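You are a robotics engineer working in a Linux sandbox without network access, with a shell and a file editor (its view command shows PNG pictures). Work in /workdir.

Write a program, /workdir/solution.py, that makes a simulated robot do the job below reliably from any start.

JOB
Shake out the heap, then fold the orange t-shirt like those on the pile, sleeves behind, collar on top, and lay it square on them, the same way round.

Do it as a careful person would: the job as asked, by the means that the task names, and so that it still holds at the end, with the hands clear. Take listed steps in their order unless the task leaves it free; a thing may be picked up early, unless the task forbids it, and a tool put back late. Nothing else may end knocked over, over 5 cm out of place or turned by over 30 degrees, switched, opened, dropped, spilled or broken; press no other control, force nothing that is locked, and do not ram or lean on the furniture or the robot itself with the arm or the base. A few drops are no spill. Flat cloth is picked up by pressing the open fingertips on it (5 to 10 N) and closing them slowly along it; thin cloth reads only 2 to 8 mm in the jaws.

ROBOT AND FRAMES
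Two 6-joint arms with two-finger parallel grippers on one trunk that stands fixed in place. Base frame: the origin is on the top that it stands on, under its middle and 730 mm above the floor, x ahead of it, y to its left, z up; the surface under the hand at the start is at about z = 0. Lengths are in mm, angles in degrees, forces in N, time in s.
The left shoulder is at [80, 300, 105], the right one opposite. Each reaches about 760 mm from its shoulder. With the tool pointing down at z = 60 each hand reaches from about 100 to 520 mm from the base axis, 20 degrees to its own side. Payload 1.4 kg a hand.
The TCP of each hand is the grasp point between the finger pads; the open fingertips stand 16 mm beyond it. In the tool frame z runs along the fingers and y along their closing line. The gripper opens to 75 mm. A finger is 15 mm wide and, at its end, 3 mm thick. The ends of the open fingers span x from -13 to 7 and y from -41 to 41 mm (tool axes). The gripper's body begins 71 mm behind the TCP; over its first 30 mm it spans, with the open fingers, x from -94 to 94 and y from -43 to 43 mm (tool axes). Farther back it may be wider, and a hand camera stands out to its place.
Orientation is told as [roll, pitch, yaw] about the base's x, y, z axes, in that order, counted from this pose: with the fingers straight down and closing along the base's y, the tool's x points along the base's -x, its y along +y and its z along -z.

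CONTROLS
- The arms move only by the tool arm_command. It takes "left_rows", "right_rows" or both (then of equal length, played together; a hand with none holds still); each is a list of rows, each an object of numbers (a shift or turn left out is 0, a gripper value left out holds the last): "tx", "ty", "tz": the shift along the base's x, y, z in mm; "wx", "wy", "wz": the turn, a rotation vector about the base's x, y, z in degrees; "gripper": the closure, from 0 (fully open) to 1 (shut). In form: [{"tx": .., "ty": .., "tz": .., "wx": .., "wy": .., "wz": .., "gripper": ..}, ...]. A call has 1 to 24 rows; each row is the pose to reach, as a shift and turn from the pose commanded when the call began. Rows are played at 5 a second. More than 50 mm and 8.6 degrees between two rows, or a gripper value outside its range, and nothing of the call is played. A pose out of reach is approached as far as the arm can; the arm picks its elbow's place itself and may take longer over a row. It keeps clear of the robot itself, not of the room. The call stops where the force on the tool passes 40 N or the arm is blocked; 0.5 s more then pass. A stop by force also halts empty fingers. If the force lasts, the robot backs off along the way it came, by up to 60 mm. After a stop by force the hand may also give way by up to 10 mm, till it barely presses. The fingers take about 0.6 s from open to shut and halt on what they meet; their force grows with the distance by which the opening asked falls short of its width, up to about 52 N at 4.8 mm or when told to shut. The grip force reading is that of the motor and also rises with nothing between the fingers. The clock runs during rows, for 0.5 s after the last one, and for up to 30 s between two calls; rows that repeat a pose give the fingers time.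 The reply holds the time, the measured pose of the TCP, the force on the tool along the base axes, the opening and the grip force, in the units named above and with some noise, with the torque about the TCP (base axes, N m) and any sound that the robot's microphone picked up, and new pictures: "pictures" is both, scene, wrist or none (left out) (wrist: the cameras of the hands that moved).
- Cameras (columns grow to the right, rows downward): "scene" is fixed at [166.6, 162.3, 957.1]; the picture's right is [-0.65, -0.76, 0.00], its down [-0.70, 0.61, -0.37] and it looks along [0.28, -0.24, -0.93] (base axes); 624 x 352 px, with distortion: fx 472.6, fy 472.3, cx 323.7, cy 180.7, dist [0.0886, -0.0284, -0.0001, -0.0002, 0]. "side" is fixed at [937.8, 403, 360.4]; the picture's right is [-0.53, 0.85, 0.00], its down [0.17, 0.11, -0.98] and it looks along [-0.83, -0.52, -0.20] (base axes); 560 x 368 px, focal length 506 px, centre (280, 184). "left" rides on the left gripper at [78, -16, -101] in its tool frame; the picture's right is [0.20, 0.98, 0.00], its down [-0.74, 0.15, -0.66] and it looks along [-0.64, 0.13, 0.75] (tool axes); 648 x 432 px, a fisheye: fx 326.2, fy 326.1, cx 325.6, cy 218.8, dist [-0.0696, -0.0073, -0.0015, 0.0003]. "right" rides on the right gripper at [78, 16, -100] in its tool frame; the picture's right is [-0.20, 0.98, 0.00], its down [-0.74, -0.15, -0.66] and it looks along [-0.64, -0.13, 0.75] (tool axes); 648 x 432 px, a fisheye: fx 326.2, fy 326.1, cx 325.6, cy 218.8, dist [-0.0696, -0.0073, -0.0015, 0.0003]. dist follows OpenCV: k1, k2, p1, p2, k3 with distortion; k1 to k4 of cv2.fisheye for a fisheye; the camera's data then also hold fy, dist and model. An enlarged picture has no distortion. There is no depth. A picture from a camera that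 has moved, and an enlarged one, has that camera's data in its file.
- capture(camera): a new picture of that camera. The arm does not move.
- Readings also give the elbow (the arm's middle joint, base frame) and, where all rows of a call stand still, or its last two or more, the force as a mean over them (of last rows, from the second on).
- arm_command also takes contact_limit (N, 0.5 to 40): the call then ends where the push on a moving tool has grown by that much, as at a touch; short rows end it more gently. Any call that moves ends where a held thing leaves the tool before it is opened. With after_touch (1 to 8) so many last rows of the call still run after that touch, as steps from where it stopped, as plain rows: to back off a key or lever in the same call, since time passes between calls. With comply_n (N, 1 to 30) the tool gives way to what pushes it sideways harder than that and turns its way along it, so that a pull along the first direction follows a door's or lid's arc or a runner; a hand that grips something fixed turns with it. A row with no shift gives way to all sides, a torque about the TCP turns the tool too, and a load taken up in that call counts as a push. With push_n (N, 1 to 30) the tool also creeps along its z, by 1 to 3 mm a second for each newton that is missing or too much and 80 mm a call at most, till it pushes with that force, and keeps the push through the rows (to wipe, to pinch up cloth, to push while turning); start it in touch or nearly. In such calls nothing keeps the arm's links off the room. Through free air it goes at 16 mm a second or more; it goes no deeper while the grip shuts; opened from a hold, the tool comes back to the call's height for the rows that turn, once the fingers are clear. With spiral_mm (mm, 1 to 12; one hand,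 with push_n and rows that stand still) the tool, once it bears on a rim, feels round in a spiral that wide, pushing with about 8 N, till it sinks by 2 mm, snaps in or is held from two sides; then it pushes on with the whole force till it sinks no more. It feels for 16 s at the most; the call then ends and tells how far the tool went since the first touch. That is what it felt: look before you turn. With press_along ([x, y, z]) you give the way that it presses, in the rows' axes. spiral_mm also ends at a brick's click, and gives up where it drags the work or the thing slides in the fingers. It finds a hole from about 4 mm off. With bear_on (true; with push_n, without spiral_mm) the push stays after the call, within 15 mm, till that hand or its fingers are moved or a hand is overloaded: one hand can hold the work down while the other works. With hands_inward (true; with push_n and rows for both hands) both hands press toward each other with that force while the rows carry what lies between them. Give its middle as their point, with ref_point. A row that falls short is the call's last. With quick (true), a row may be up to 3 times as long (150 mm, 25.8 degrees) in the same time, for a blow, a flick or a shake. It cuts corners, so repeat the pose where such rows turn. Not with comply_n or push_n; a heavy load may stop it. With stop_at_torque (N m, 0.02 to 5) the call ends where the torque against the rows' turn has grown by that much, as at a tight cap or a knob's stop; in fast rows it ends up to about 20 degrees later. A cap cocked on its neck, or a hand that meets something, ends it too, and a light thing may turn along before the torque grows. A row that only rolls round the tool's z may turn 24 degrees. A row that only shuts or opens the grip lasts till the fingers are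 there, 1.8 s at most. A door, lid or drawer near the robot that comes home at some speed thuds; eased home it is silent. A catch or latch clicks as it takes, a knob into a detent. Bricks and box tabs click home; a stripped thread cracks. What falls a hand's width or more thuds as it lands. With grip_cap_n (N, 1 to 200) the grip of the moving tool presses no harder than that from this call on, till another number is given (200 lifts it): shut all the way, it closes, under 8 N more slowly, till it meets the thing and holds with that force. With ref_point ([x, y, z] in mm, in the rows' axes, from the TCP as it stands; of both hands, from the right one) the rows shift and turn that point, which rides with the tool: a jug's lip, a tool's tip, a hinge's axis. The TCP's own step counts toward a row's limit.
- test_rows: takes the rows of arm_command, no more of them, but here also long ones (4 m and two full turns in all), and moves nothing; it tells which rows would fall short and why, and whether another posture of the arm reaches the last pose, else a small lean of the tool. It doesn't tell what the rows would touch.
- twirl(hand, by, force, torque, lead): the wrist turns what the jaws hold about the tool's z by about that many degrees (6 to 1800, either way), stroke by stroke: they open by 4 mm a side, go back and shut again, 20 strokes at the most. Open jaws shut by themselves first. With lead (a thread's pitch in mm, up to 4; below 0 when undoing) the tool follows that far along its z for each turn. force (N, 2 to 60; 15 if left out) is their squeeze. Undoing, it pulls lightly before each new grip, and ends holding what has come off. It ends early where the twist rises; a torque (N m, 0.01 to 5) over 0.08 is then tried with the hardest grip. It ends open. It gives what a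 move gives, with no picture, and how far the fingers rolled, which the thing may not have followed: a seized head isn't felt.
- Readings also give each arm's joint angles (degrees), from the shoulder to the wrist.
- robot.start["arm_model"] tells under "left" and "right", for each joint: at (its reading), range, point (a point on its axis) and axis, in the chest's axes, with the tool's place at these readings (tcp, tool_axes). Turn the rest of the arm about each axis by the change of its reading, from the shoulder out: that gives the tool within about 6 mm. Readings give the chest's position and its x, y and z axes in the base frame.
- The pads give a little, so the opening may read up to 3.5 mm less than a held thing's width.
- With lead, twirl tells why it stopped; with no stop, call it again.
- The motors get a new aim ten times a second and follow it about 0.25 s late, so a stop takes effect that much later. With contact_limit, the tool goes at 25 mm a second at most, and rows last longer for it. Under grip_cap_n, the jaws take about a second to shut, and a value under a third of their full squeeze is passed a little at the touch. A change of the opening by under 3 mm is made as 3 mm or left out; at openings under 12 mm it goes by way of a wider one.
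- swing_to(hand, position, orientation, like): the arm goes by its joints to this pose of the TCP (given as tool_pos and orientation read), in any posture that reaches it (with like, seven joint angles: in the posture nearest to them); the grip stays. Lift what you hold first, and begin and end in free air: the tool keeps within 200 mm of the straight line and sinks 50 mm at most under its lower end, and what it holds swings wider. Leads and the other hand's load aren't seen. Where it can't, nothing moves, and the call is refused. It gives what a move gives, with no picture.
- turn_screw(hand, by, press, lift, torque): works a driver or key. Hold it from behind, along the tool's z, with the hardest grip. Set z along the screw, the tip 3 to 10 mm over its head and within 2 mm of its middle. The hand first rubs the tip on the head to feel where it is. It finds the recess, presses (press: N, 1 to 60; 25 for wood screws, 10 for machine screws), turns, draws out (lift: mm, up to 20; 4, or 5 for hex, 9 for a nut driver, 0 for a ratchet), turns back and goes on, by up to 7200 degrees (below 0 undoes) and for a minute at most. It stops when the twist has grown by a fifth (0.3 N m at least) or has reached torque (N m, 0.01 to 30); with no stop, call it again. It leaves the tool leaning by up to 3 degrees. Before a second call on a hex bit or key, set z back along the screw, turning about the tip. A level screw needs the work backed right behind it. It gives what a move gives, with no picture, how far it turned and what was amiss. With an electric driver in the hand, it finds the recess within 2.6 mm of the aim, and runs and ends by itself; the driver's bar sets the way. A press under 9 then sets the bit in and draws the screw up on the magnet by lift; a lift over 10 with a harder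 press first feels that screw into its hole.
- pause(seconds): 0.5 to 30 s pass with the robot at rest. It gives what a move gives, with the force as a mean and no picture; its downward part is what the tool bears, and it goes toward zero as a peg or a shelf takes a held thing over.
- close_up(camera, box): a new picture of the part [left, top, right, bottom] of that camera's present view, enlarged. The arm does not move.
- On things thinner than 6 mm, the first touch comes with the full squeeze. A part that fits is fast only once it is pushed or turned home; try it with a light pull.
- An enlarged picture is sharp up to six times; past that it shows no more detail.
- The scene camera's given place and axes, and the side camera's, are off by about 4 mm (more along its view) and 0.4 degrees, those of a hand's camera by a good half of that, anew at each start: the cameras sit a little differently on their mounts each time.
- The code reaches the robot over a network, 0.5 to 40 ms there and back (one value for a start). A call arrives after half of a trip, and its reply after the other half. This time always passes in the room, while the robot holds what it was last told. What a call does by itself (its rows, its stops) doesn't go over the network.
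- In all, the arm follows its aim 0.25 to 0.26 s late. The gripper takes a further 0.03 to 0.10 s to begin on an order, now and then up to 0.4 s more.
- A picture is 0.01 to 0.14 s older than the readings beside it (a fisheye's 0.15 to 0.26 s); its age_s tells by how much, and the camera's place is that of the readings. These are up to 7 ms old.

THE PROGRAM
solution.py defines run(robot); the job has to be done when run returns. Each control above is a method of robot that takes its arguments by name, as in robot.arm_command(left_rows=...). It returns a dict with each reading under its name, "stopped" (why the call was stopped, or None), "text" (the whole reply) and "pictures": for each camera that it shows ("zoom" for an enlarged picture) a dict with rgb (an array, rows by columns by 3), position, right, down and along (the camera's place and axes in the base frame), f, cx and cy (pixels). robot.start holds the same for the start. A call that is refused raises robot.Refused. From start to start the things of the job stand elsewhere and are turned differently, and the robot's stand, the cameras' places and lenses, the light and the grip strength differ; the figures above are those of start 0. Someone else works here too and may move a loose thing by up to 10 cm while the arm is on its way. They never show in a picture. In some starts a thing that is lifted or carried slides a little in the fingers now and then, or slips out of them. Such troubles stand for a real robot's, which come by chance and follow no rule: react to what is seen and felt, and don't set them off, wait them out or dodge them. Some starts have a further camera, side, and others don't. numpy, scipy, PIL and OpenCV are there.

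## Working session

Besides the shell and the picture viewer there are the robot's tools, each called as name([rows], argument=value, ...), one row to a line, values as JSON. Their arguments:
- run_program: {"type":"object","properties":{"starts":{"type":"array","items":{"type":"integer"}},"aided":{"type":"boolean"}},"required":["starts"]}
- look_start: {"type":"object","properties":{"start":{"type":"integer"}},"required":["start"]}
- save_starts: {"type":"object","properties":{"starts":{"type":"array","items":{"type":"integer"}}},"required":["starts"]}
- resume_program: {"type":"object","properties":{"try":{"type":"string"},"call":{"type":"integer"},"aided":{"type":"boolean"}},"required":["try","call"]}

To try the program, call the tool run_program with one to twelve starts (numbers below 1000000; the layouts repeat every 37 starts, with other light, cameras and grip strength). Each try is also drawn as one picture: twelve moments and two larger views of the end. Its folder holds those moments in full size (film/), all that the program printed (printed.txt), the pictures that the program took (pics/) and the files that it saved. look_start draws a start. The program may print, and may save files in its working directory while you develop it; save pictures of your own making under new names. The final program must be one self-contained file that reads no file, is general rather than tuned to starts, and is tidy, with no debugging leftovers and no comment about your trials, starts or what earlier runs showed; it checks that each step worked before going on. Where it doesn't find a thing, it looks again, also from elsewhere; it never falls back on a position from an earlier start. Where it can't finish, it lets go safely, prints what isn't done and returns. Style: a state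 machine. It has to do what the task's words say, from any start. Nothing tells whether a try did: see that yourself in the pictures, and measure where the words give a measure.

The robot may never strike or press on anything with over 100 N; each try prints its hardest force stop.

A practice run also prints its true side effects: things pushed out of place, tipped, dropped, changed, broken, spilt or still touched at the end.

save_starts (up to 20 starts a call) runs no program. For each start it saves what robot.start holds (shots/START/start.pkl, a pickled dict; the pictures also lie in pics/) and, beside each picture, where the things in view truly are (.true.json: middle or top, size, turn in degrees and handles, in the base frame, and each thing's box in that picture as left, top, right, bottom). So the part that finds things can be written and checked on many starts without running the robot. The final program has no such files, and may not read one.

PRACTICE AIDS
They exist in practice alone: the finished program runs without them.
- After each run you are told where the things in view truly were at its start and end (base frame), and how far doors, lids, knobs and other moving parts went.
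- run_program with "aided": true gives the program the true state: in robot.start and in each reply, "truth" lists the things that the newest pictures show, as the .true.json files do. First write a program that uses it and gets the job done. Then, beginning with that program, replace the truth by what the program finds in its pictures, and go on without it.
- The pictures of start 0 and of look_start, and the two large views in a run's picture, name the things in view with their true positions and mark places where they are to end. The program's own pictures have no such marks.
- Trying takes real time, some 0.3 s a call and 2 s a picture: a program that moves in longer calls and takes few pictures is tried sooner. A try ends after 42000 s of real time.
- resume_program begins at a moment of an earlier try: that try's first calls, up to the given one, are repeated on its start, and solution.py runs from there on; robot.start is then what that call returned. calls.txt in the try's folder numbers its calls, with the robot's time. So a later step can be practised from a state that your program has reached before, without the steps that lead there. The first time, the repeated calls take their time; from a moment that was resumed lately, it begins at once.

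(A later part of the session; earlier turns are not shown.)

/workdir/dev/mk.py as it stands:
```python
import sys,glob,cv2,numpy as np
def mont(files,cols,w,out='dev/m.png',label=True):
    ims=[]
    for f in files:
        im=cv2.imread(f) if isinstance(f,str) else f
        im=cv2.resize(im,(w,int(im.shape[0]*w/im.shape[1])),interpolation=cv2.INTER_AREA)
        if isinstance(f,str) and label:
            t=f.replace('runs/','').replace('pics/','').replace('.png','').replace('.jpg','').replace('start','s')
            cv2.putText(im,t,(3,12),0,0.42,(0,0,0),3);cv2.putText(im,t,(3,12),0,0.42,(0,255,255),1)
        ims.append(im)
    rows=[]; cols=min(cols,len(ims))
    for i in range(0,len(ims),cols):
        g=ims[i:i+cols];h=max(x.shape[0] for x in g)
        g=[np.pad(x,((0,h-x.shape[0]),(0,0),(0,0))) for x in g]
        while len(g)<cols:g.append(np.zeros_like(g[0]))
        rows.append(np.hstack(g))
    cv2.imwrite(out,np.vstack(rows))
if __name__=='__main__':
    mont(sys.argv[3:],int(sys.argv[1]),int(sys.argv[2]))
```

```bash
cd /workdir; ls; ls dev; cat dev/m2.py; cat dev/m4.py; cat dev/r.sh; cat dev/build.py
```

```text
dev
log.txt
pics
runs
shots
solution.py
start0
ba.py
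ba16.pkl
ba2.py
ba28.pkl
ba31.pkl
ba8.pkl
balls.pkl
build.py
cal12.pkl
cal20.pkl
cal25.pkl
cal3.pkl
cal31.pkl
cal33.pkl
cal4.pkl
cal6.pkl
cam.py
cf0.py
cf1.py
cf2.py
cf3.py
col.py
coll.pkl
coll2.pkl
e1.py
e2.py
e3.py
e4.py
e5.py
e6.py
ed.py
f1.py
f2.py
f3.py
f4.py
f5.py
fake.py
fin.py
fl.py
g1.py
g2.py
g3.py
g4.py
g5.py
g6.py
gl.py
h1.py
h2.py
h3.py
hook.py
hv.py
k1.py
kin0.py
last.py
last.sh
ld.py
lib0.py
look.py
look2.py
m.png
m0.png
m0.py
m1.png
m1.py
m12.png
m2.py
m24.png
m3.py
m36.png
m4.py
mk.py
mont.py
mont2.py
pk.py
pool.pkl
pool.py
pool2.pkl
r.sh
rows.py
sh.sh
src
src_v1
src_v10
src_v2
src_v3
src_v4
src_v5
src_v6
src_v7
src_v8
src_v9
sum.py
surv.py
survey.txt
t.py
t1.py
t10.py
t11.py
t12.py
t13.py
t14.py
t15.py
t16.py
t17.py
t18.py
t19.py
t2.py
t20.py
t21.py
t22.py
t23.py
t24.py
t25.py
t26.py
t27.py
t28.py
t29.py
t3.py
t30.py
t31.py
t32.py
t33.py
t34.py
t35.py
t36.py
t37.py
t38.py
t39.py
t4.py
t40.py
t41.py
t42.py
t43.py
t44.py
t45.py
t46.py
t5.py
t6.py
t7.py
t8.py
t9.py
tcal.py
tfake.py
trace.py
tres.py
x0.py
x1.py
x2.py
def on_pile(k):
    return trace_packet(k.sight, k.pile.turned(180.))
def main(robot):
    if robot.start['time_s'] < 1: return Job(robot).run()
    j = job_of(robot, (432, 170, 18.4)); p = Packet(None, Frame(np.array([432., -216.]), 204.5), 232., 201.)
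    g = Frame(np.array([265., -105.]), 118.); j.hands.brush(plan_slide(j.hands, p, g)); p = packet_of(j, g.ahead(110).turned(180.))
    rub(robot, j, plan_rub(j.hands, HAND, p, j.pile.turned(180.), M, **V), M, SHOTS, PACE); on_pile(check(robot, j))
PACE = 22.; SHOTS = (2, 3, 4, 5, 7); HAND = 'left'; V = dict(twist=0., hold=135., opening=75.)
M = [[90, 0, 150, 0, -25], [85, 0, 100, 0, -25], [40, 0, 60, 0, -25], [0, 0, 36, 0, -25], [-40, 0, 20, 0, -25], [0, 0, 12, 0, 0], [0, 0, 10, 35, 0], [0, 0, 9, 75, 0]]

def plan_ferry2(hands, hand, packet, pile, hold=24., opening=60., high=290., wipe=30., lead=1.0, tilt=0.):
    hang = packet.length - hold
    raised = upright(packet.frame.ahead(hold), [[0, 3], [5, 50], [30, 120], [80, 190], [130, high]])
    laid = upright(pile.ahead(packet.length / 2 + 6.0 - hold), [[-lead * hang + 10, high], [-lead * hang + 20, 50 + .85 * hang], [-.5 * hang, 50 + .62 * hang], [-.15 * hang, 50 + .3 * hang], [0, 62]])
    way = np.vstack([raised, np.linspace(raised[-1], laid[0], 5)[1:-1], laid])
    turning = wrap(pile.bearing + 180.0 - packet.frame.bearing)
    across = packet.frame.bearing + 180.0 + np.interp(np.arange(len(way)), [4, 8], [0.0, turning])
    return hands.plan({hand: Stroke(way, across, 5.0, np.interp(np.arange(len(way)), [0, 3, 9, 12], [-6, tilt, tilt, -6.]), strictness=10.0, opening=opening, press=9.0, wipe=at_height(wipe * heading(pile.bearing), 0.))})
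def plan_side(hands, k, side, u, goal=92.):
    f = k.pile.ahead(u).turned(90. * side); edge = k.sight.reach(f, [0.])[0]; lack = goal - edge; log('SIDE', side, u, 'lack %.0f' % lack)
    if lack < 6: return None
    way = upright(f.ahead(edge - 24.), [[0, 53], [.3 * lack, 72], [.8 * lack, 76], [lack, 62]])
    return hands.plan_either(Stroke(way, f.bearing, 5., -6., strictness=10., opening=60., press=8., wipe=at_height(30. * heading(f.bearing), 0.)))
def plan_roof(hands, hand, packet, pile, hold=120., opening=70., twist=90., back=0., high=110., tilt=0., low=16.):
    raised = upright(packet.frame.ahead(hold), [[0, 3], [0, 40], [0, 80], [0, high + 20]])
    laid = upright(pile.ahead(packet.length / 2 - hold), [[-back, 50 + high], [-back, 50 + .75 * high], [-.45 * back, 50 + .45 * high], [0, 50 + low]])
    way = np.vstack([raised, np.linspace(at_height(raised[-1], laid[0, 2]), laid[0], 5)[1:-1], laid])
    turning = wrap(pile.bearing + 180.0 - packet.frame.bearing)
    across = packet.frame.bearing + 180.0 + twist + np.interp(np.arange(len(way)), [3, 7], [0.0, turning])
    t = np.interp(np.arange(len(way)), [0, 3, 8, 10], [0, tilt, tilt, 0])
    return hands.plan({hand: Stroke(way, across, 5.0, t * (twist == 0), -t * (twist != 0), strictness=80.0, opening=opening, press=10.0)})
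def plan_rub(hands, hand, packet, pile, moves, hold=120., opening=70., twist=90., floor=50., base=0.):
    """moves: u, v, z, opening, pitch"""
    moves = np.array(moves, float)
    raised = upright(packet.frame.ahead(hold), [[0, 3], [0, 40], [0, 80], [0, moves[0, 2] + 20]]) + base * UP
    laid = at_height(pile.ahead(packet.length / 2 - hold).place(moves[:, :2]), floor + moves[:, 2])
    way = np.vstack([raised, np.linspace(raised[-1], laid[0], 5)[1:-1], laid])
    turning = wrap(pile.bearing + 180.0 - packet.frame.bearing - 45) + 45
    across = packet.frame.bearing + 180.0 + twist + np.interp(np.arange(len(way)), [3, 7], [0.0, turning])
    t = np.r_[np.linspace(0, moves[0, 4], 4), [moves[0, 4]] * 3, moves[:, 4]]
    return hands.plan({hand: Stroke(way, across, 5.0, t * (twist == 0), -t * (twist != 0), strictness=40.0, opening=opening, press=10.0)})
def rub(robot, j, plan, moves, shots, pace=CREEP):
    H = j.hands; j.sight = None; H.pinch(plan); (h, r), = plan.items(); at = lambda: H.tip(h) * [1, 1, .7]
    H.advance(plan, slice(3, 10), CARRYING); H.rig.stay(3); H.check_hold(plan); zoom(robot, at(), half=110)
    for i, m in enumerate(moves[1:], 1):
        H.rig.lead({h: r.postures[9 + i: 10 + i]}, pace, {h: m[3]})
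        if i in shots: H.rig.flush(); zoom(robot, at(), half=110)
    H.withdraw(plan); zoom(robot, at() * [1, 1, .3], half=110)
def plan_slide(hands, packet, goal):
    a = packet.frame.ahead(packet.length / 2 - 15); b = goal.ahead(15); s = np.linspace(0, 1, 6)
    return hands.plan_either(Stroke(at_height(between([a.origin, b.origin], s), 4.), a.bearing + 90 + s * wrap(b.bearing + 180 - a.bearing), 5., strictness=20., opening=JAWS))
# r.sh [cols width]: log and pictures of the last run
d=$(ls -d runs/* | tail -1); date; echo $d; cut -c1-220 $d/log.txt | grep -Ev "^  #|^LOOK|^LACKS" ; grep -E "STOPPED|ODD" $d/log.txt | cut -c1-300; python3 dev/mk.py ${1:-4} ${2:-420} $d/*.jpg
"""build.py EXPERIMENT [RUN whose survey is embedded]"""
import sys,glob,pickle,zlib,base64,numpy as np
src=''.join(open(f).read() for f in sorted(glob.glob('/workdir/dev/src/*.py')))
if len(sys.argv)>1: src+=open('/workdir/dev/hook.py').read()+''.join(open(f'/workdir/dev/{e}.py').read() for e in sys.argv[1].split(','))
if len(sys.argv)>2:
    S=pickle.load(open(f'/workdir/runs/{sys.argv[2]}/survey.pkl','rb')); L=lambda v:np.asarray(v).tolist()
    D=dict(pictures={h:{k:L(v) for k,v in S['start']['pictures'][h].items() if k!='rgb'} for h in('left','right')},truth=S['truth'],pose={k:L(v) for k,v in S['start'].items() if k.endswith(('tool_pos','orientation'))},errors={h:L(e) for h,e in S['errors'].items()},colour={h:L(e) for h,e in S['colour'].items()},
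        table={k:np.clip(v,-200,200).astype('i2').tobytes() for k,v in S['table'].items()})
    src+='STATE = %r\n'%base64.b85encode(zlib.compress(pickle.dumps(D,4),9))
open('/workdir/solution.py','w').write(src.rstrip('\n')+'\n')
```

resume_program(try="075_start148", call=230, aided=true)

```text
start 148: the program ran to its end; ended at 457 s after 48 calls; force stops 0; side effects: none; picture: runs/085_start148/film.png
truly, at the start (base frame, mm): orange t-shirt middle [396.0, -240.0, 32.0], its own corners (two of the hem, then the upper outer ends) [[386.0, -284.0, 2.0], [380.0, -221.0, 1.0], [374.0, -143.0, 1.0], [458.0, -262.0, 1.0]], the middle of its top edge [379.0, -210.0, 51.0], 20% lying open; folded blue t-shirt middle [431.0, 169.0, 39.0], turned 108.0 degrees; folded white t-shirt middle [429.0, 171.0, 18.0], turned 105.0 degrees; linen board middle [431.0, 175.0, 4.0], turned 107.0 degrees; small wash basket middle [172.0, -657.0, 33.0], turned 94.0 degrees
truly, at the end (base frame, mm): orange t-shirt middle [437.0, 168.0, 70.0], its own corners (two of the hem, then the upper outer ends) [[469.0, 205.0, 68.0], [483.0, 149.0, 78.0], [478.0, 120.0, 79.0], [449.0, 167.0, 72.0]], the middle of its top edge [470.0, 191.0, 51.0], 21% lying open; folded blue t-shirt middle [431.0, 169.0, 39.0], turned 108.0 degrees; folded white t-shirt middle [429.0, 171.0, 18.0], turned 105.0 degrees; linen board middle [431.0, 175.0, 4.0], turned 107.0 degrees
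```

```bash
cd /workdir; sh dev/r.sh 5 320
```

```text
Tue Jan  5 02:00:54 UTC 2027
runs/085_start148
BRUSH [('r', (0, 0, 0), (0, 0, 0), 0.0)]
PACKET [228, -6] 292.4 [232, 199] short -6 fill 0.96
PINCH [('l', (0, -10, 0), (0, -10, 0), 6.0)] [0]
OVERHANG far,left,near,right [-24, 9, -17, 10] b [11, 3, 16, 6] skew -3 fill 0.74 collar 11 3.9 flaw 1.66 True 105.0
NOTE sides [89, 103, 101, 87, 78] [65, 99, 101, 85, 71]
PACKET [517, 202] 201.3 [188, 205] short 142 fill 0.74
```

View /workdir/dev/m.png

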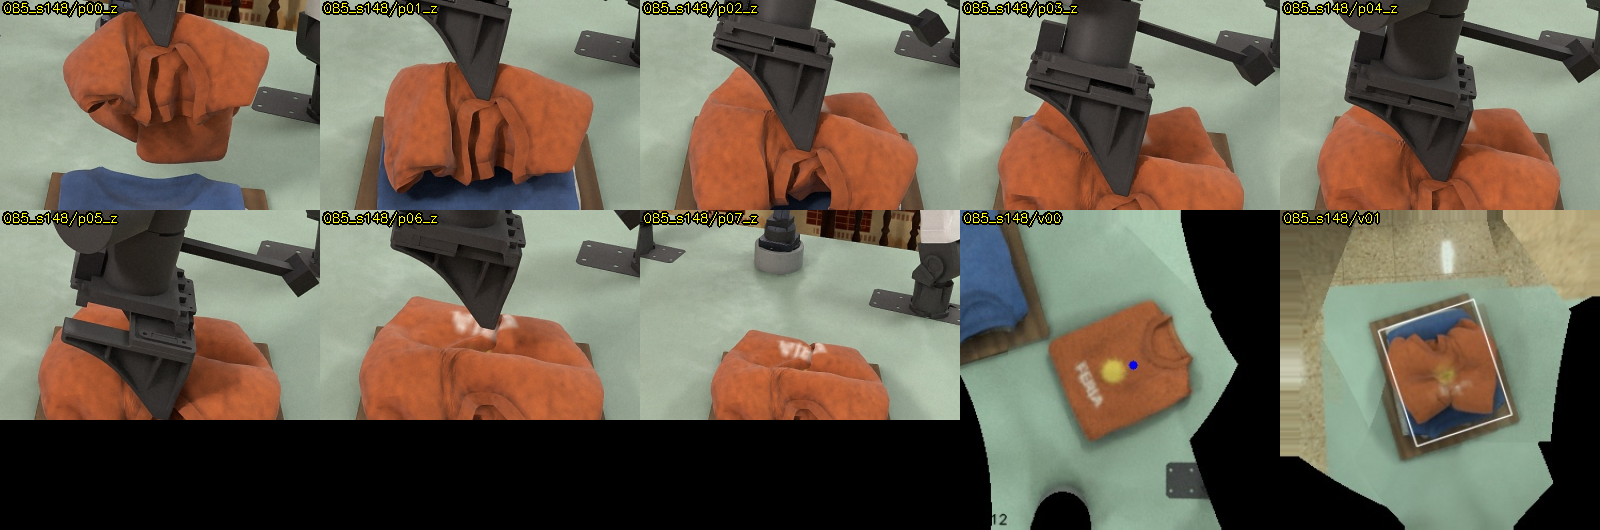

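```bash
cd /workdir/dev/src; wc -l *; cat e_hold.py h_fold.py
```

```text
  209 a_kin.py
  148 b_cam.py
  156 c_rig.py
  164 d_look.py
  250 e_hold.py
  171 f_spread.py
  281 g_shirt.py
  123 h_fold.py
  297 j_job.py
 1799 total
# ---------------------------------------------------------------- planning how a hand is held

FINGERTIP = np.array([-3.0, 0.0, 16.0])
HOVER, POISED = 115.0, 36.0
ARMS_APART = 14.0
SHOULDER_LIFT = np.array([0.0, 20.0, 0.0, 0.0, 0.0, 0.0])
# The attitudes to choose from: a twist, a lean that keeps both fingertips level, and a roll that does not.
ATTITUDE_TICKS = np.arange(-180.0, 180.0, 15.0), np.arange(-100.0, 101.0, 10.0), np.arange(-90.0, 91.0, 15.0)
TWIST, LEAN, ROLL = (ticks.ravel() for ticks in np.meshgrid(*ATTITUDE_TICKS, indexing="ij"))
ATTITUDES = turn(2, TWIST) @ Rotation.from_rotvec(np.c_[ROLL, LEAN, 0 * ROLL], degrees=True).as_matrix() @ FINGERS_DOWN
CHANGE_COSTS = [(wrap(ticks[:, None] - ticks) / scale) ** 2 for ticks, scale in zip(ATTITUDE_TICKS, (15.0, 36.0, 36.0))]


@dataclass
class Stroke:
    """What one hand does: it pinches at the first point of a way, and lets go at the last."""
    way: np.ndarray             # places of the fingertips
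    across: np.ndarray          # heading of the line in which the fingers should close, for all points or for each
    leeway: float = 90.0        # by how much that heading may be off at the pinch
    slant: np.ndarray = 0.0     # how far the fingers point along that heading instead of down
    bank: np.ndarray = 0.0      # and how far to the left of it
    strictness: float = 1.0     # how much it matters that the hand turns only as these angles do
    opening: float = 45.0
    wipe: np.ndarray = 0.0      # shift of the opened fingers before they rise
    press: float = 7.0          # in newtons
    pinches: bool = True        # if not, the way begins where the hand is
    lets_go: bool = True

    def pinch_alone(self):
        angles = {name: np.ravel(getattr(self, name))[0] for name in ("across", "slant", "bank")}
        return replace(self, way=self.way[:1], wipe=0.0, lets_go=False, **angles)

    def stations(self):
        """The way with two places of approach and three of retreat, and the wanted turn of the hand at each."""
        first, last = self.way[0], self.way[-1] + self.wipe
        approach = [at_height(first, max(HOVER, first[2] + 80.0)), first + POISED * UP] if self.pinches else [first] * 2
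        retreat = [last + 30.0 * UP, at_height(last, max(HOVER, last[2] + 60.0))] if self.lets_go else [last] * 2
        across, slant, bank = (np.pad(np.broadcast_to(angles, len(self.way)), (2, 3), "edge")
                               for angles in (self.across, self.slant, self.bank))
        return np.vstack([approach, self.way, last, retreat]), turn(2, across) @ turn(0, bank) @ turn(1, -slant)


class Route:
    """All postures in which a hand can pass the stations of a stroke, and the cheapest chain of them."""

    def __init__(self, hands, hand, stroke):
        self.stroke, self.arm = stroke, hands.rig.arms[hand]
        tips, turns = stroke.stations()
        axes = turns[:, None] @ ATTITUDES
        self.choices = self.arm.joints(tips[:, None] - axes @ FINGERTIP, axes)
        self.reached = ~np.isnan(self.choices[..., 0])
        self.choice_balls = self.arm.balls(self.choices[self.reached]).astype(np.float32)
        self.stiffness = 60.0 * stroke.strictness / np.clip(norm(np.diff(tips, axis=0)), 15.0, 90.0)
        deviation, tilt = np.abs(wrap(TWIST - 90.0, 180.0)), np.hypot(LEAN, ROLL)
        wishes = np.tile((tilt / 120.0) ** 2, (len(tips), 1))
        wishes[-4] += stroke.lets_go * ((tilt / 25.0) ** 2 + (deviation / 50.0) ** 2)
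        if stroke.pinches:
            uneven = np.abs(axes[2, :, 2, 1]) > abs(turns[2, 2, 0]) + 0.02
            allowed = ~uneven & (np.abs(ROLL) < 20.0) & (tilt < 55.0) & (deviation <= stroke.leeway)
            wishes[2] = np.where(allowed, (deviation / 30.0) ** 2 + (LEAN / 25.0) ** 2 + (ROLL / 10.0) ** 2, np.inf)
        else:
            wishes[2] = 200.0 * ((axes[2] - self.arm.pose(hands.rig.aim[hand])[1]) ** 2).sum((1, 2))
        leeway = hands.leeway(self.arm, self.choice_balls)
        self.costs = np.where(self.reached, wishes, np.inf)
        self.costs[self.reached] += np.where(leeway > 0.0, np.maximum(18.0 - leeway, 0.0) / 25.0, np.inf)
        self.choose(self.costs)

    def choose(self, costs):
        totals = costs.reshape(-1, *map(len, ATTITUDE_TICKS)).copy()
        for i, stiffness in enumerate(self.stiffness):
            onward = totals[i]
            for changes in CHANGE_COSTS:
                onward = (onward[..., None] + stiffness * changes[:, None, None]).min(0)
            totals[i + 1] += onward
        chain, self.cost = [totals[-1].argmin()], totals[-1].min()
        for total, stiffness in zip(totals[-2::-1], self.stiffness[::-1]):
            changes = sum(np.ix_(*(c[i] for c, i in zip(CHANGE_COSTS, np.unravel_index(chain[0], total.shape)))))
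            chain.insert(0, (total + stiffness * changes).argmin())
        self.postures = self.choices[np.arange(len(chain)), chain]
        self.balls = self.arm.balls(self.postures)

    def avoid(self, other_balls, softness):
        """Choose anew, keeping away from the other arm as it stands at each station."""
        parts = np.split(self.choice_balls, np.cumsum(self.reached.sum(1))[:-1])
        gaps = np.concatenate([arms_gap(part, other) for part, other in zip(parts, other_balls)])
        costs = self.costs.copy()
        costs[self.reached] += (np.maximum(2.0 * ARMS_APART - gaps, 0.0) / softness) ** 2
        self.choose(costs)

    def touching(self, opening):
        """The posture for the pinch in which the lower fingertip just touches, with the jaws this wide open."""
        rise = opening / 2 * abs(self.arm.pose(self.postures[2])[1][2, 1])
        return between(self.postures[[2, 1]], max(rise - 4.0, 0.0) / POISED)

    def is_sound(self):
        """Whether the hand also stays on its way, and clear of the robot, between the stations."""
        postures = dense(self.postures, 2)
        places = self.arm.pose(postures)[0]
        return norm(places - dense(places[::2], 2)).max() < 35.0 and own_gap(self.arm.balls(postures)).min() > 15.0


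def cost_of(plan):
    return sum(route.cost for route in plan.values())


def cheapest(plans):
    return min(filter(None, plans), key=cost_of, default=None)


# ---------------------------------------------------------------- pinching and carrying

class Hands:
    """Plans and makes strokes, with one hand or with both in step. A plan gives the route for each hand."""

    def __init__(self, rig, table):
        self.rig, self.table = rig, table
        self.misses = 0     # setbacks in a row; they make the next try differ

    def leeway(self, arm, balls):
        """How much more room an arm has than it needs from itself, the mast and what is on the table."""
        hand = balls[..., WRIST_AND_PALM, :]
        over = hand[..., 2] - BALL_RADII[WRIST_AND_PALM] - self.table.grid.sample(self.table.heights, hand)
        return np.minimum(over.min(-1) - 5.0, own_gap(balls) - 20.0)

    def plan(self, strokes):
        """A plan for these strokes with which the arms stay apart; None if there is none."""
        if any(np.isnan(stroke.way).any() for stroke in strokes.values()):
            return None
        if any(len(s.way) > 1 and s.pinches for s in strokes.values()):
            if not self.plan({hand: stroke.pinch_alone() for hand, stroke in strokes.items()}):
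                return None
        routes = {hand: Route(self, hand, stroke) for hand, stroke in strokes.items()}
        if np.isinf(cost_of(routes)):
            return None
        return cheapest(self.keep_apart({hand: copy.copy(routes[hand]) for hand in order})
                        for order in itertools.permutations(routes))

    def keep_apart(self, plan):
        """Let the arms give way to each other in turn, ever more firmly; gives the plan if that succeeds."""
        parked = np.tile(PARK, (max(len(route.postures) for route in plan.values()), 1))

        def balls(hand, steps):
            return self.rig.arms[hand].balls(dense(plan[hand].postures if hand in plan else parked, steps))

        needed = ARMS_APART + 5.0 * min(self.misses, 2)
        for softness, hand in itertools.product((40.0, 20.0, 10.0, 4.0), plan):
            if arms_gap(balls("left", 2), balls("right", 2)).min() < needed + 4.0:
                plan[hand].avoid(balls(OTHER[hand], 1), softness)
        apart = arms_gap(balls("left", 2), balls("right", 2)).min() > needed
        return plan if apart and all(route.is_sound() for route in plan.values()) else None

    def plan_either(self, *strokes):
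        """The best plan for one hand to make the first of these strokes that can be made."""
        for stroke in strokes:
            if plan := cheapest(self.plan({hand: stroke}) for hand in HANDS):
                return plan
        return None

    def tip(self, hand):
        p, axes = self.rig.arms[hand].pose(self.rig.aim[hand])
        return p + axes @ FINGERTIP

    def plan_onward(self, ways, across=0.0, **manner):
        """A plan to go on along these ways from where the hands are."""
        return self.plan({hand: Stroke(np.vstack([self.tip(hand), way]), across, pinches=False, **manner)
                          for hand, way in ways.items()})

    def approach(self, plan):
        self.rig.travel({**dict.fromkeys(HANDS, PARK), **{h: r.postures[0] for h, r in plan.items()}},
                        {h: r.stroke.opening for h, r in plan.items()})
        self.rig.stay()
        self.advance(plan, slice(1, 2), STEADY)

    def pinch(self, plan):
        """Press the open fingertips on the cloth and close them."""
        self.approach(plan)
        self.rig.lead({h: [r.touching(r.stroke.opening)] for h, r in plan.items()}, CREEP)
        for i, share in enumerate((1.0, 1.0, 0.84, 0.68, 0.52, 0.36, 0.2, 0.0)):
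            # The press changes from row to row, since a row that only works the jaws would wait for them.
            extra = 3.0 * min(self.misses, 1) + i % 2
            openings = {h: share * r.stroke.opening for h, r in plan.items()}
            aims = {h: [r.arm.pressing(r.touching(openings[h]), r.stroke.press + extra)] for h, r in plan.items()}
            self.rig.lead(aims, CREEP, openings)
        self.rig.flush()
        self.advance(plan, slice(2, 3), STEADY)
        self.check_hold(plan)

    def brush(self, plan):
        """Follow the way with the fingers open."""
        self.approach(plan)
        self.advance(plan, slice(2, -3), CREEP)
        self.withdraw(plan)

    def advance(self, plan, part, pace):
        self.rig.lead({hand: route.postures[part] for hand, route in plan.items()}, pace)

    def check_hold(self, plan):
        self.rig.flush()
        if any(self.rig.width(hand) < HELD_WIDTH for hand in plan):
            raise Setback("a hand is empty")

    def let_go(self, plan):
        self.rig.stay(2, {hand: self.rig.width(hand) + 24.0 for hand in plan})
        self.withdraw(plan)

    def withdraw(self, plan):
        self.advance(plan, slice(-3, -1), GENTLE)
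        self.advance(plan, slice(-1, None), STEADY)
        if self.cloth_clings():
            raise Setback("the shirt clings to a finger")

    def cloth_clings(self):
        """Shut the jaws, which should be empty, and tell whether they meet cloth."""
        self.rig.stay(1, dict.fromkeys(HANDS, 0.0))
        self.rig.flush()
        return any(self.rig.width(hand) >= HELD_WIDTH for hand in HANDS)

    def carry(self, plan, pace, landing=0):
        """Follow the way and let go; the cloth is given time to hang still before so many last points."""
        self.advance(plan, slice(3, -3 - landing), pace)
        if landing:
            self.rig.stay(7)
            self.advance(plan, slice(-3 - landing, -3), pace)
        self.check_hold(plan)
        self.let_go(plan)

    def shift_to(self, heights):
        """Queue a move of these hands straight up or down to these heights; tells whether they can go there."""
        ways = {hand: np.linspace(self.tip(hand), at_height(self.tip(hand), z), 6)[1:] for hand, z in heights.items()}
        if plan := self.plan_onward(ways, lets_go=False):
            self.advance(plan, slice(3, -3), GENTLE)
        return bool(plan)

    def set_down(self):
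        """From any state: lower what a hand still holds, open, rise and park."""
        places = {hand: self.tip(hand) for hand in HANDS}
        if any(self.rig.opening[hand] == 0 and self.rig.width(hand) >= HELD_WIDTH for hand in HANDS):
            floors = {hand: self.table.grid.sample(self.table.heights, places[hand]) + 25.0 for hand in HANDS}
            with suppress(Setback):
                self.shift_to({hand: min(places[hand][2], floors[hand]) for hand in HANDS})
                self.rig.flush()
        for opening, height in ((40.0, HOVER + 20.0), (JAWS, 250.0), (JAWS, 350.0)):
            self.rig.stay(3, dict.fromkeys(HANDS, opening))
            if not self.shift_to({hand: max(self.tip(hand)[2], height) for hand in HANDS}):
                self.rig.lead({h: [self.rig.aim[h] - SHOULDER_LIFT * (self.tip(h)[2] < HOVER)] for h in HANDS}, GENTLE)
            if not self.cloth_clings():
                break
        self.rig.park()


# ---------------------------------------------------------------- folding

def arc(start, end, height):
    phase = np.linspace(0.0, np.pi, 9)
    share = 0.35 * (1.0 - np.cos(phase)) + 0.3 * phase / np.pi
    return between([start, end], share) + np.outer(height * np.sin(phase), UP)


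def next_tuck(body):
    """The point to fold in next, in the body's frame: both sides at the hem, then the sleeves."""
    for stretch, side in itertools.product(((42.0, 50.0), (ARMPIT, np.inf)), (1, -1)):
        tip = body.outermost(side, *stretch)
        if side * tip[1] > HALF_STRIP + 32.0:
            return tip
    return None


def plan_tuck(hands, body, tip):
    """A plan to turn a point of the edge over the fold line."""
    side, strokes = np.sign(tip[1]), []
    inward = -side * heading(body.frame.bearing + 90.0)
    for inset in np.arange(10.0, 60.0, 8.0) + 4.0 * min(hands.misses, 2):
        start, radius = body.frame.place(tip) + inset * inward, abs(tip[1]) - inset - HALF_STRIP
        end = body.frame.place([tip[0] + 14.0 * (tip[0] > ARMPIT), side * (HALF_STRIP - radius + 2.0)])
        if hands.table.grid.sample(hands.table.room, start - 20.0 * inward) > -4.0:
            stroke = Stroke(arc(at_height(start, 2.0), at_height(end, 15.0), max(0.8 * radius, 15.0)), angle(inward),
                            opening=40.0, wipe=at_height(20.0 * inward, 0.0))
            strokes += [replace(stroke, leeway=30.0, slant=np.linspace(15.0 * (not hands.misses), -25.0, 9)), stroke]
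    return hands.plan_either(*strokes[:4])


def upright(frame, profile):
    """A way in the upright plane along a frame, given as how far ahead and how high its points are."""
    return at_height(frame.place(np.multiply(profile, [1.0, 0.0])), np.transpose(profile)[1])


def plan_double(hands, body):
    """A plan to take the strip by its shoulders and lay them on the hem, which turns it face up.

    The hands first rise steeply, which draws the hem away from the robot, and part a little to keep the collar taut.
    """
    frame, along = body.frame, heading(body.frame.bearing)
    for inset, span in itertools.product((14.0, 28.0, 42.0, 56.0, 76.0), (128.0, 144.0)):
        start = body.sight.reach(frame, [56.0, -56.0]).min() - inset - 5.0 * min(hands.misses, 2)
        end = 2.0 * body.length - start - 322.0
        points = at_height(frame.place([[start, span / 2], [start, -span / 2]]), 3.0)
        top = 190.0 - inset
        way = upright(frame, [[start, 3], [start - 5, 0.35 * top], [start - 10, 0.7 * top], [start - 20, top],
                              [0.7 * start + 0.3 * end, top + 5], [0.4 * start + 0.6 * end, 0.9 * top],
                              [end + 60, 0.68 * top], [end + 20, 0.4 * top], [end, 26]])
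        strokes = abreast(points, way, np.full(9, frame.bearing), np.interp(range(9), [0, 2], [span, span + 16.0]),
                          toe_in=165.0, leeway=45.0, slant=np.interp(range(9), [3, 7], [0.0, -28.0]), strictness=3.0,
                          opening=46.0)
        for side, stroke in zip((1, -1), strokes.values()):
            stroke.wipe = at_height(10.0 * side * left_of(along) - 42.0 * along, 6.0)
        if plan := hands.table.grid.sample(hands.table.inland, points).min() > 22.0 and hands.plan(strokes):
            return plan
    return None


def plan_brush(hands, packet, height):
    """A plan to stroke over the chest toward the collar, which lays the collar out flat."""
    way = upright(packet.frame, [[65, height], [120, height], [175, height], [225, height + 12.0]])
    return hands.plan_either(*(Stroke(way[:count], packet.frame.bearing + 90.0, 15.0, bank=-20.0, opening=JAWS)
                               for count in (4, 3)))


# ---------------------------------------------------------------- stacking

HOLD = 110.0
LANDING = 3     # the points at the end of a way to the pile that lead down onto it


def plan_carry(hands, packet, pile):
    """A plan for both hands to take the packet by its sides, through all layers, and lay it on the pile.

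    The hands land moving ahead, so that the collar end trails.
    """
    hold = HOLD
    sides = [packet.frame.ahead(hold).turned(deg) for deg in (-90.0, 90.0)]
    points = at_height([side.place([packet.sight.reach(side, [0.0])[0] - 26.0, 0.0]) for side in sides], 3.0)
    raised = upright(Frame(points.mean(0)[:2], facing_of(points)), [[0, 3], [10, 35], [30, 75], [45, 120]])
    laid = upright(pile.ahead(packet.length / 2 + 7.0 - hold), [[-55, 135], [-38, 107], [-16, 80], [0, 62]])
    way = np.vstack([raised, np.linspace(at_height(raised[-1], laid[0, 2]), laid[0], 5)[1:-1], laid])
    facings = np.interp(range(len(way)), [3, 7], [facing_of(points), pile.bearing])
    strokes = abreast(points, way, facings, norm(points[0] - points[1]), toe_in=90.0, leeway=5.0, strictness=30.0,
                      opening=66.0, press=8.0)
    for side, stroke in zip((1, -1), strokes.values()):
        stroke.bank = side * np.interp(range(len(way)), [0, 4], [-10.0, 15.0])
        stroke.wipe = at_height(-30.0 * heading(stroke.across[-1]), 0.0)
    for slants in sorted(itertools.product((6.0, 22.0, 38.0), repeat=2), key=sum):
        plan = hands.plan({hand: replace(strokes[hand], slant=slant) for hand, slant in zip(HANDS, slants)})
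        if plan and cost_of(plan) < 45.0:
            return plan
    return None


def plan_ferry(hands, packet, pile):
    """A plan for one hand to take the packet by a ridge across it and swing it round its own foot to the pile."""
    hand, hold, plans = min(HANDS, key=lambda h: norm(pile.origin - NOMINAL[h].foot[:2])), 72.0, []
    raised = upright(packet.frame.ahead(hold), [[0, 3], [0, 50], [0, 110], [0, 170], [0, 210]])
    laid = upright(pile.ahead(packet.length / 2 + 6.0 - hold), [[-90, 210], [-85, 160], [-35, 100], [0, 58]])
    for swing, rounds in itertools.product(swings(hand, raised[-1], laid[0]), (0.0, 360.0)):
        way = np.vstack([raised, swing, laid])
        turning = (pile.bearing + 180.0 - packet.frame.bearing) % 360.0 - rounds
        across = packet.frame.bearing + 180.0 + np.interp(np.arange(len(way)), [4, 12], [0.0, turning])
        slant = np.interp(np.arange(len(way)), [0, 2, 13, 15], [0.0, 30.0, 30.0, 0.0])
        plans.append(hands.plan({hand: Stroke(way, across, 5.0, slant, strictness=10.0, opening=70.0, press=10.0)}))
    return cheapest(plans)


def plan_tug(hands, stacked):
    """A plan to draw out the corner that falls shortest of its place, or two such; None if none does."""
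    lacks, strokes = stacked.lacks(), []
    for i in np.argsort(-norm(lacks))[:(norm(lacks) > max(10.0, 0.5 * norm(lacks).max())).sum()]:
        start, way = stacked.corners[i] - 14.0 * CORNERS[i], stacked.pile.bearing + angle(lacks[i])
        places = stacked.pile.place(np.linspace(start, start + lacks[i], 5))
        strokes.append(Stroke(at_height(places, PILE_TOP + np.array([4.0, 16.0, 20.0, 18.0, 14.0])), way, 45.0,
                              wipe=at_height(10.0 * heading(way), 6.0)))
    both = (hands.plan(dict(zip(HANDS, pair))) for pair in itertools.permutations(strokes[:2], 2))
    return cheapest(both) or hands.plan_either(*strokes)
```

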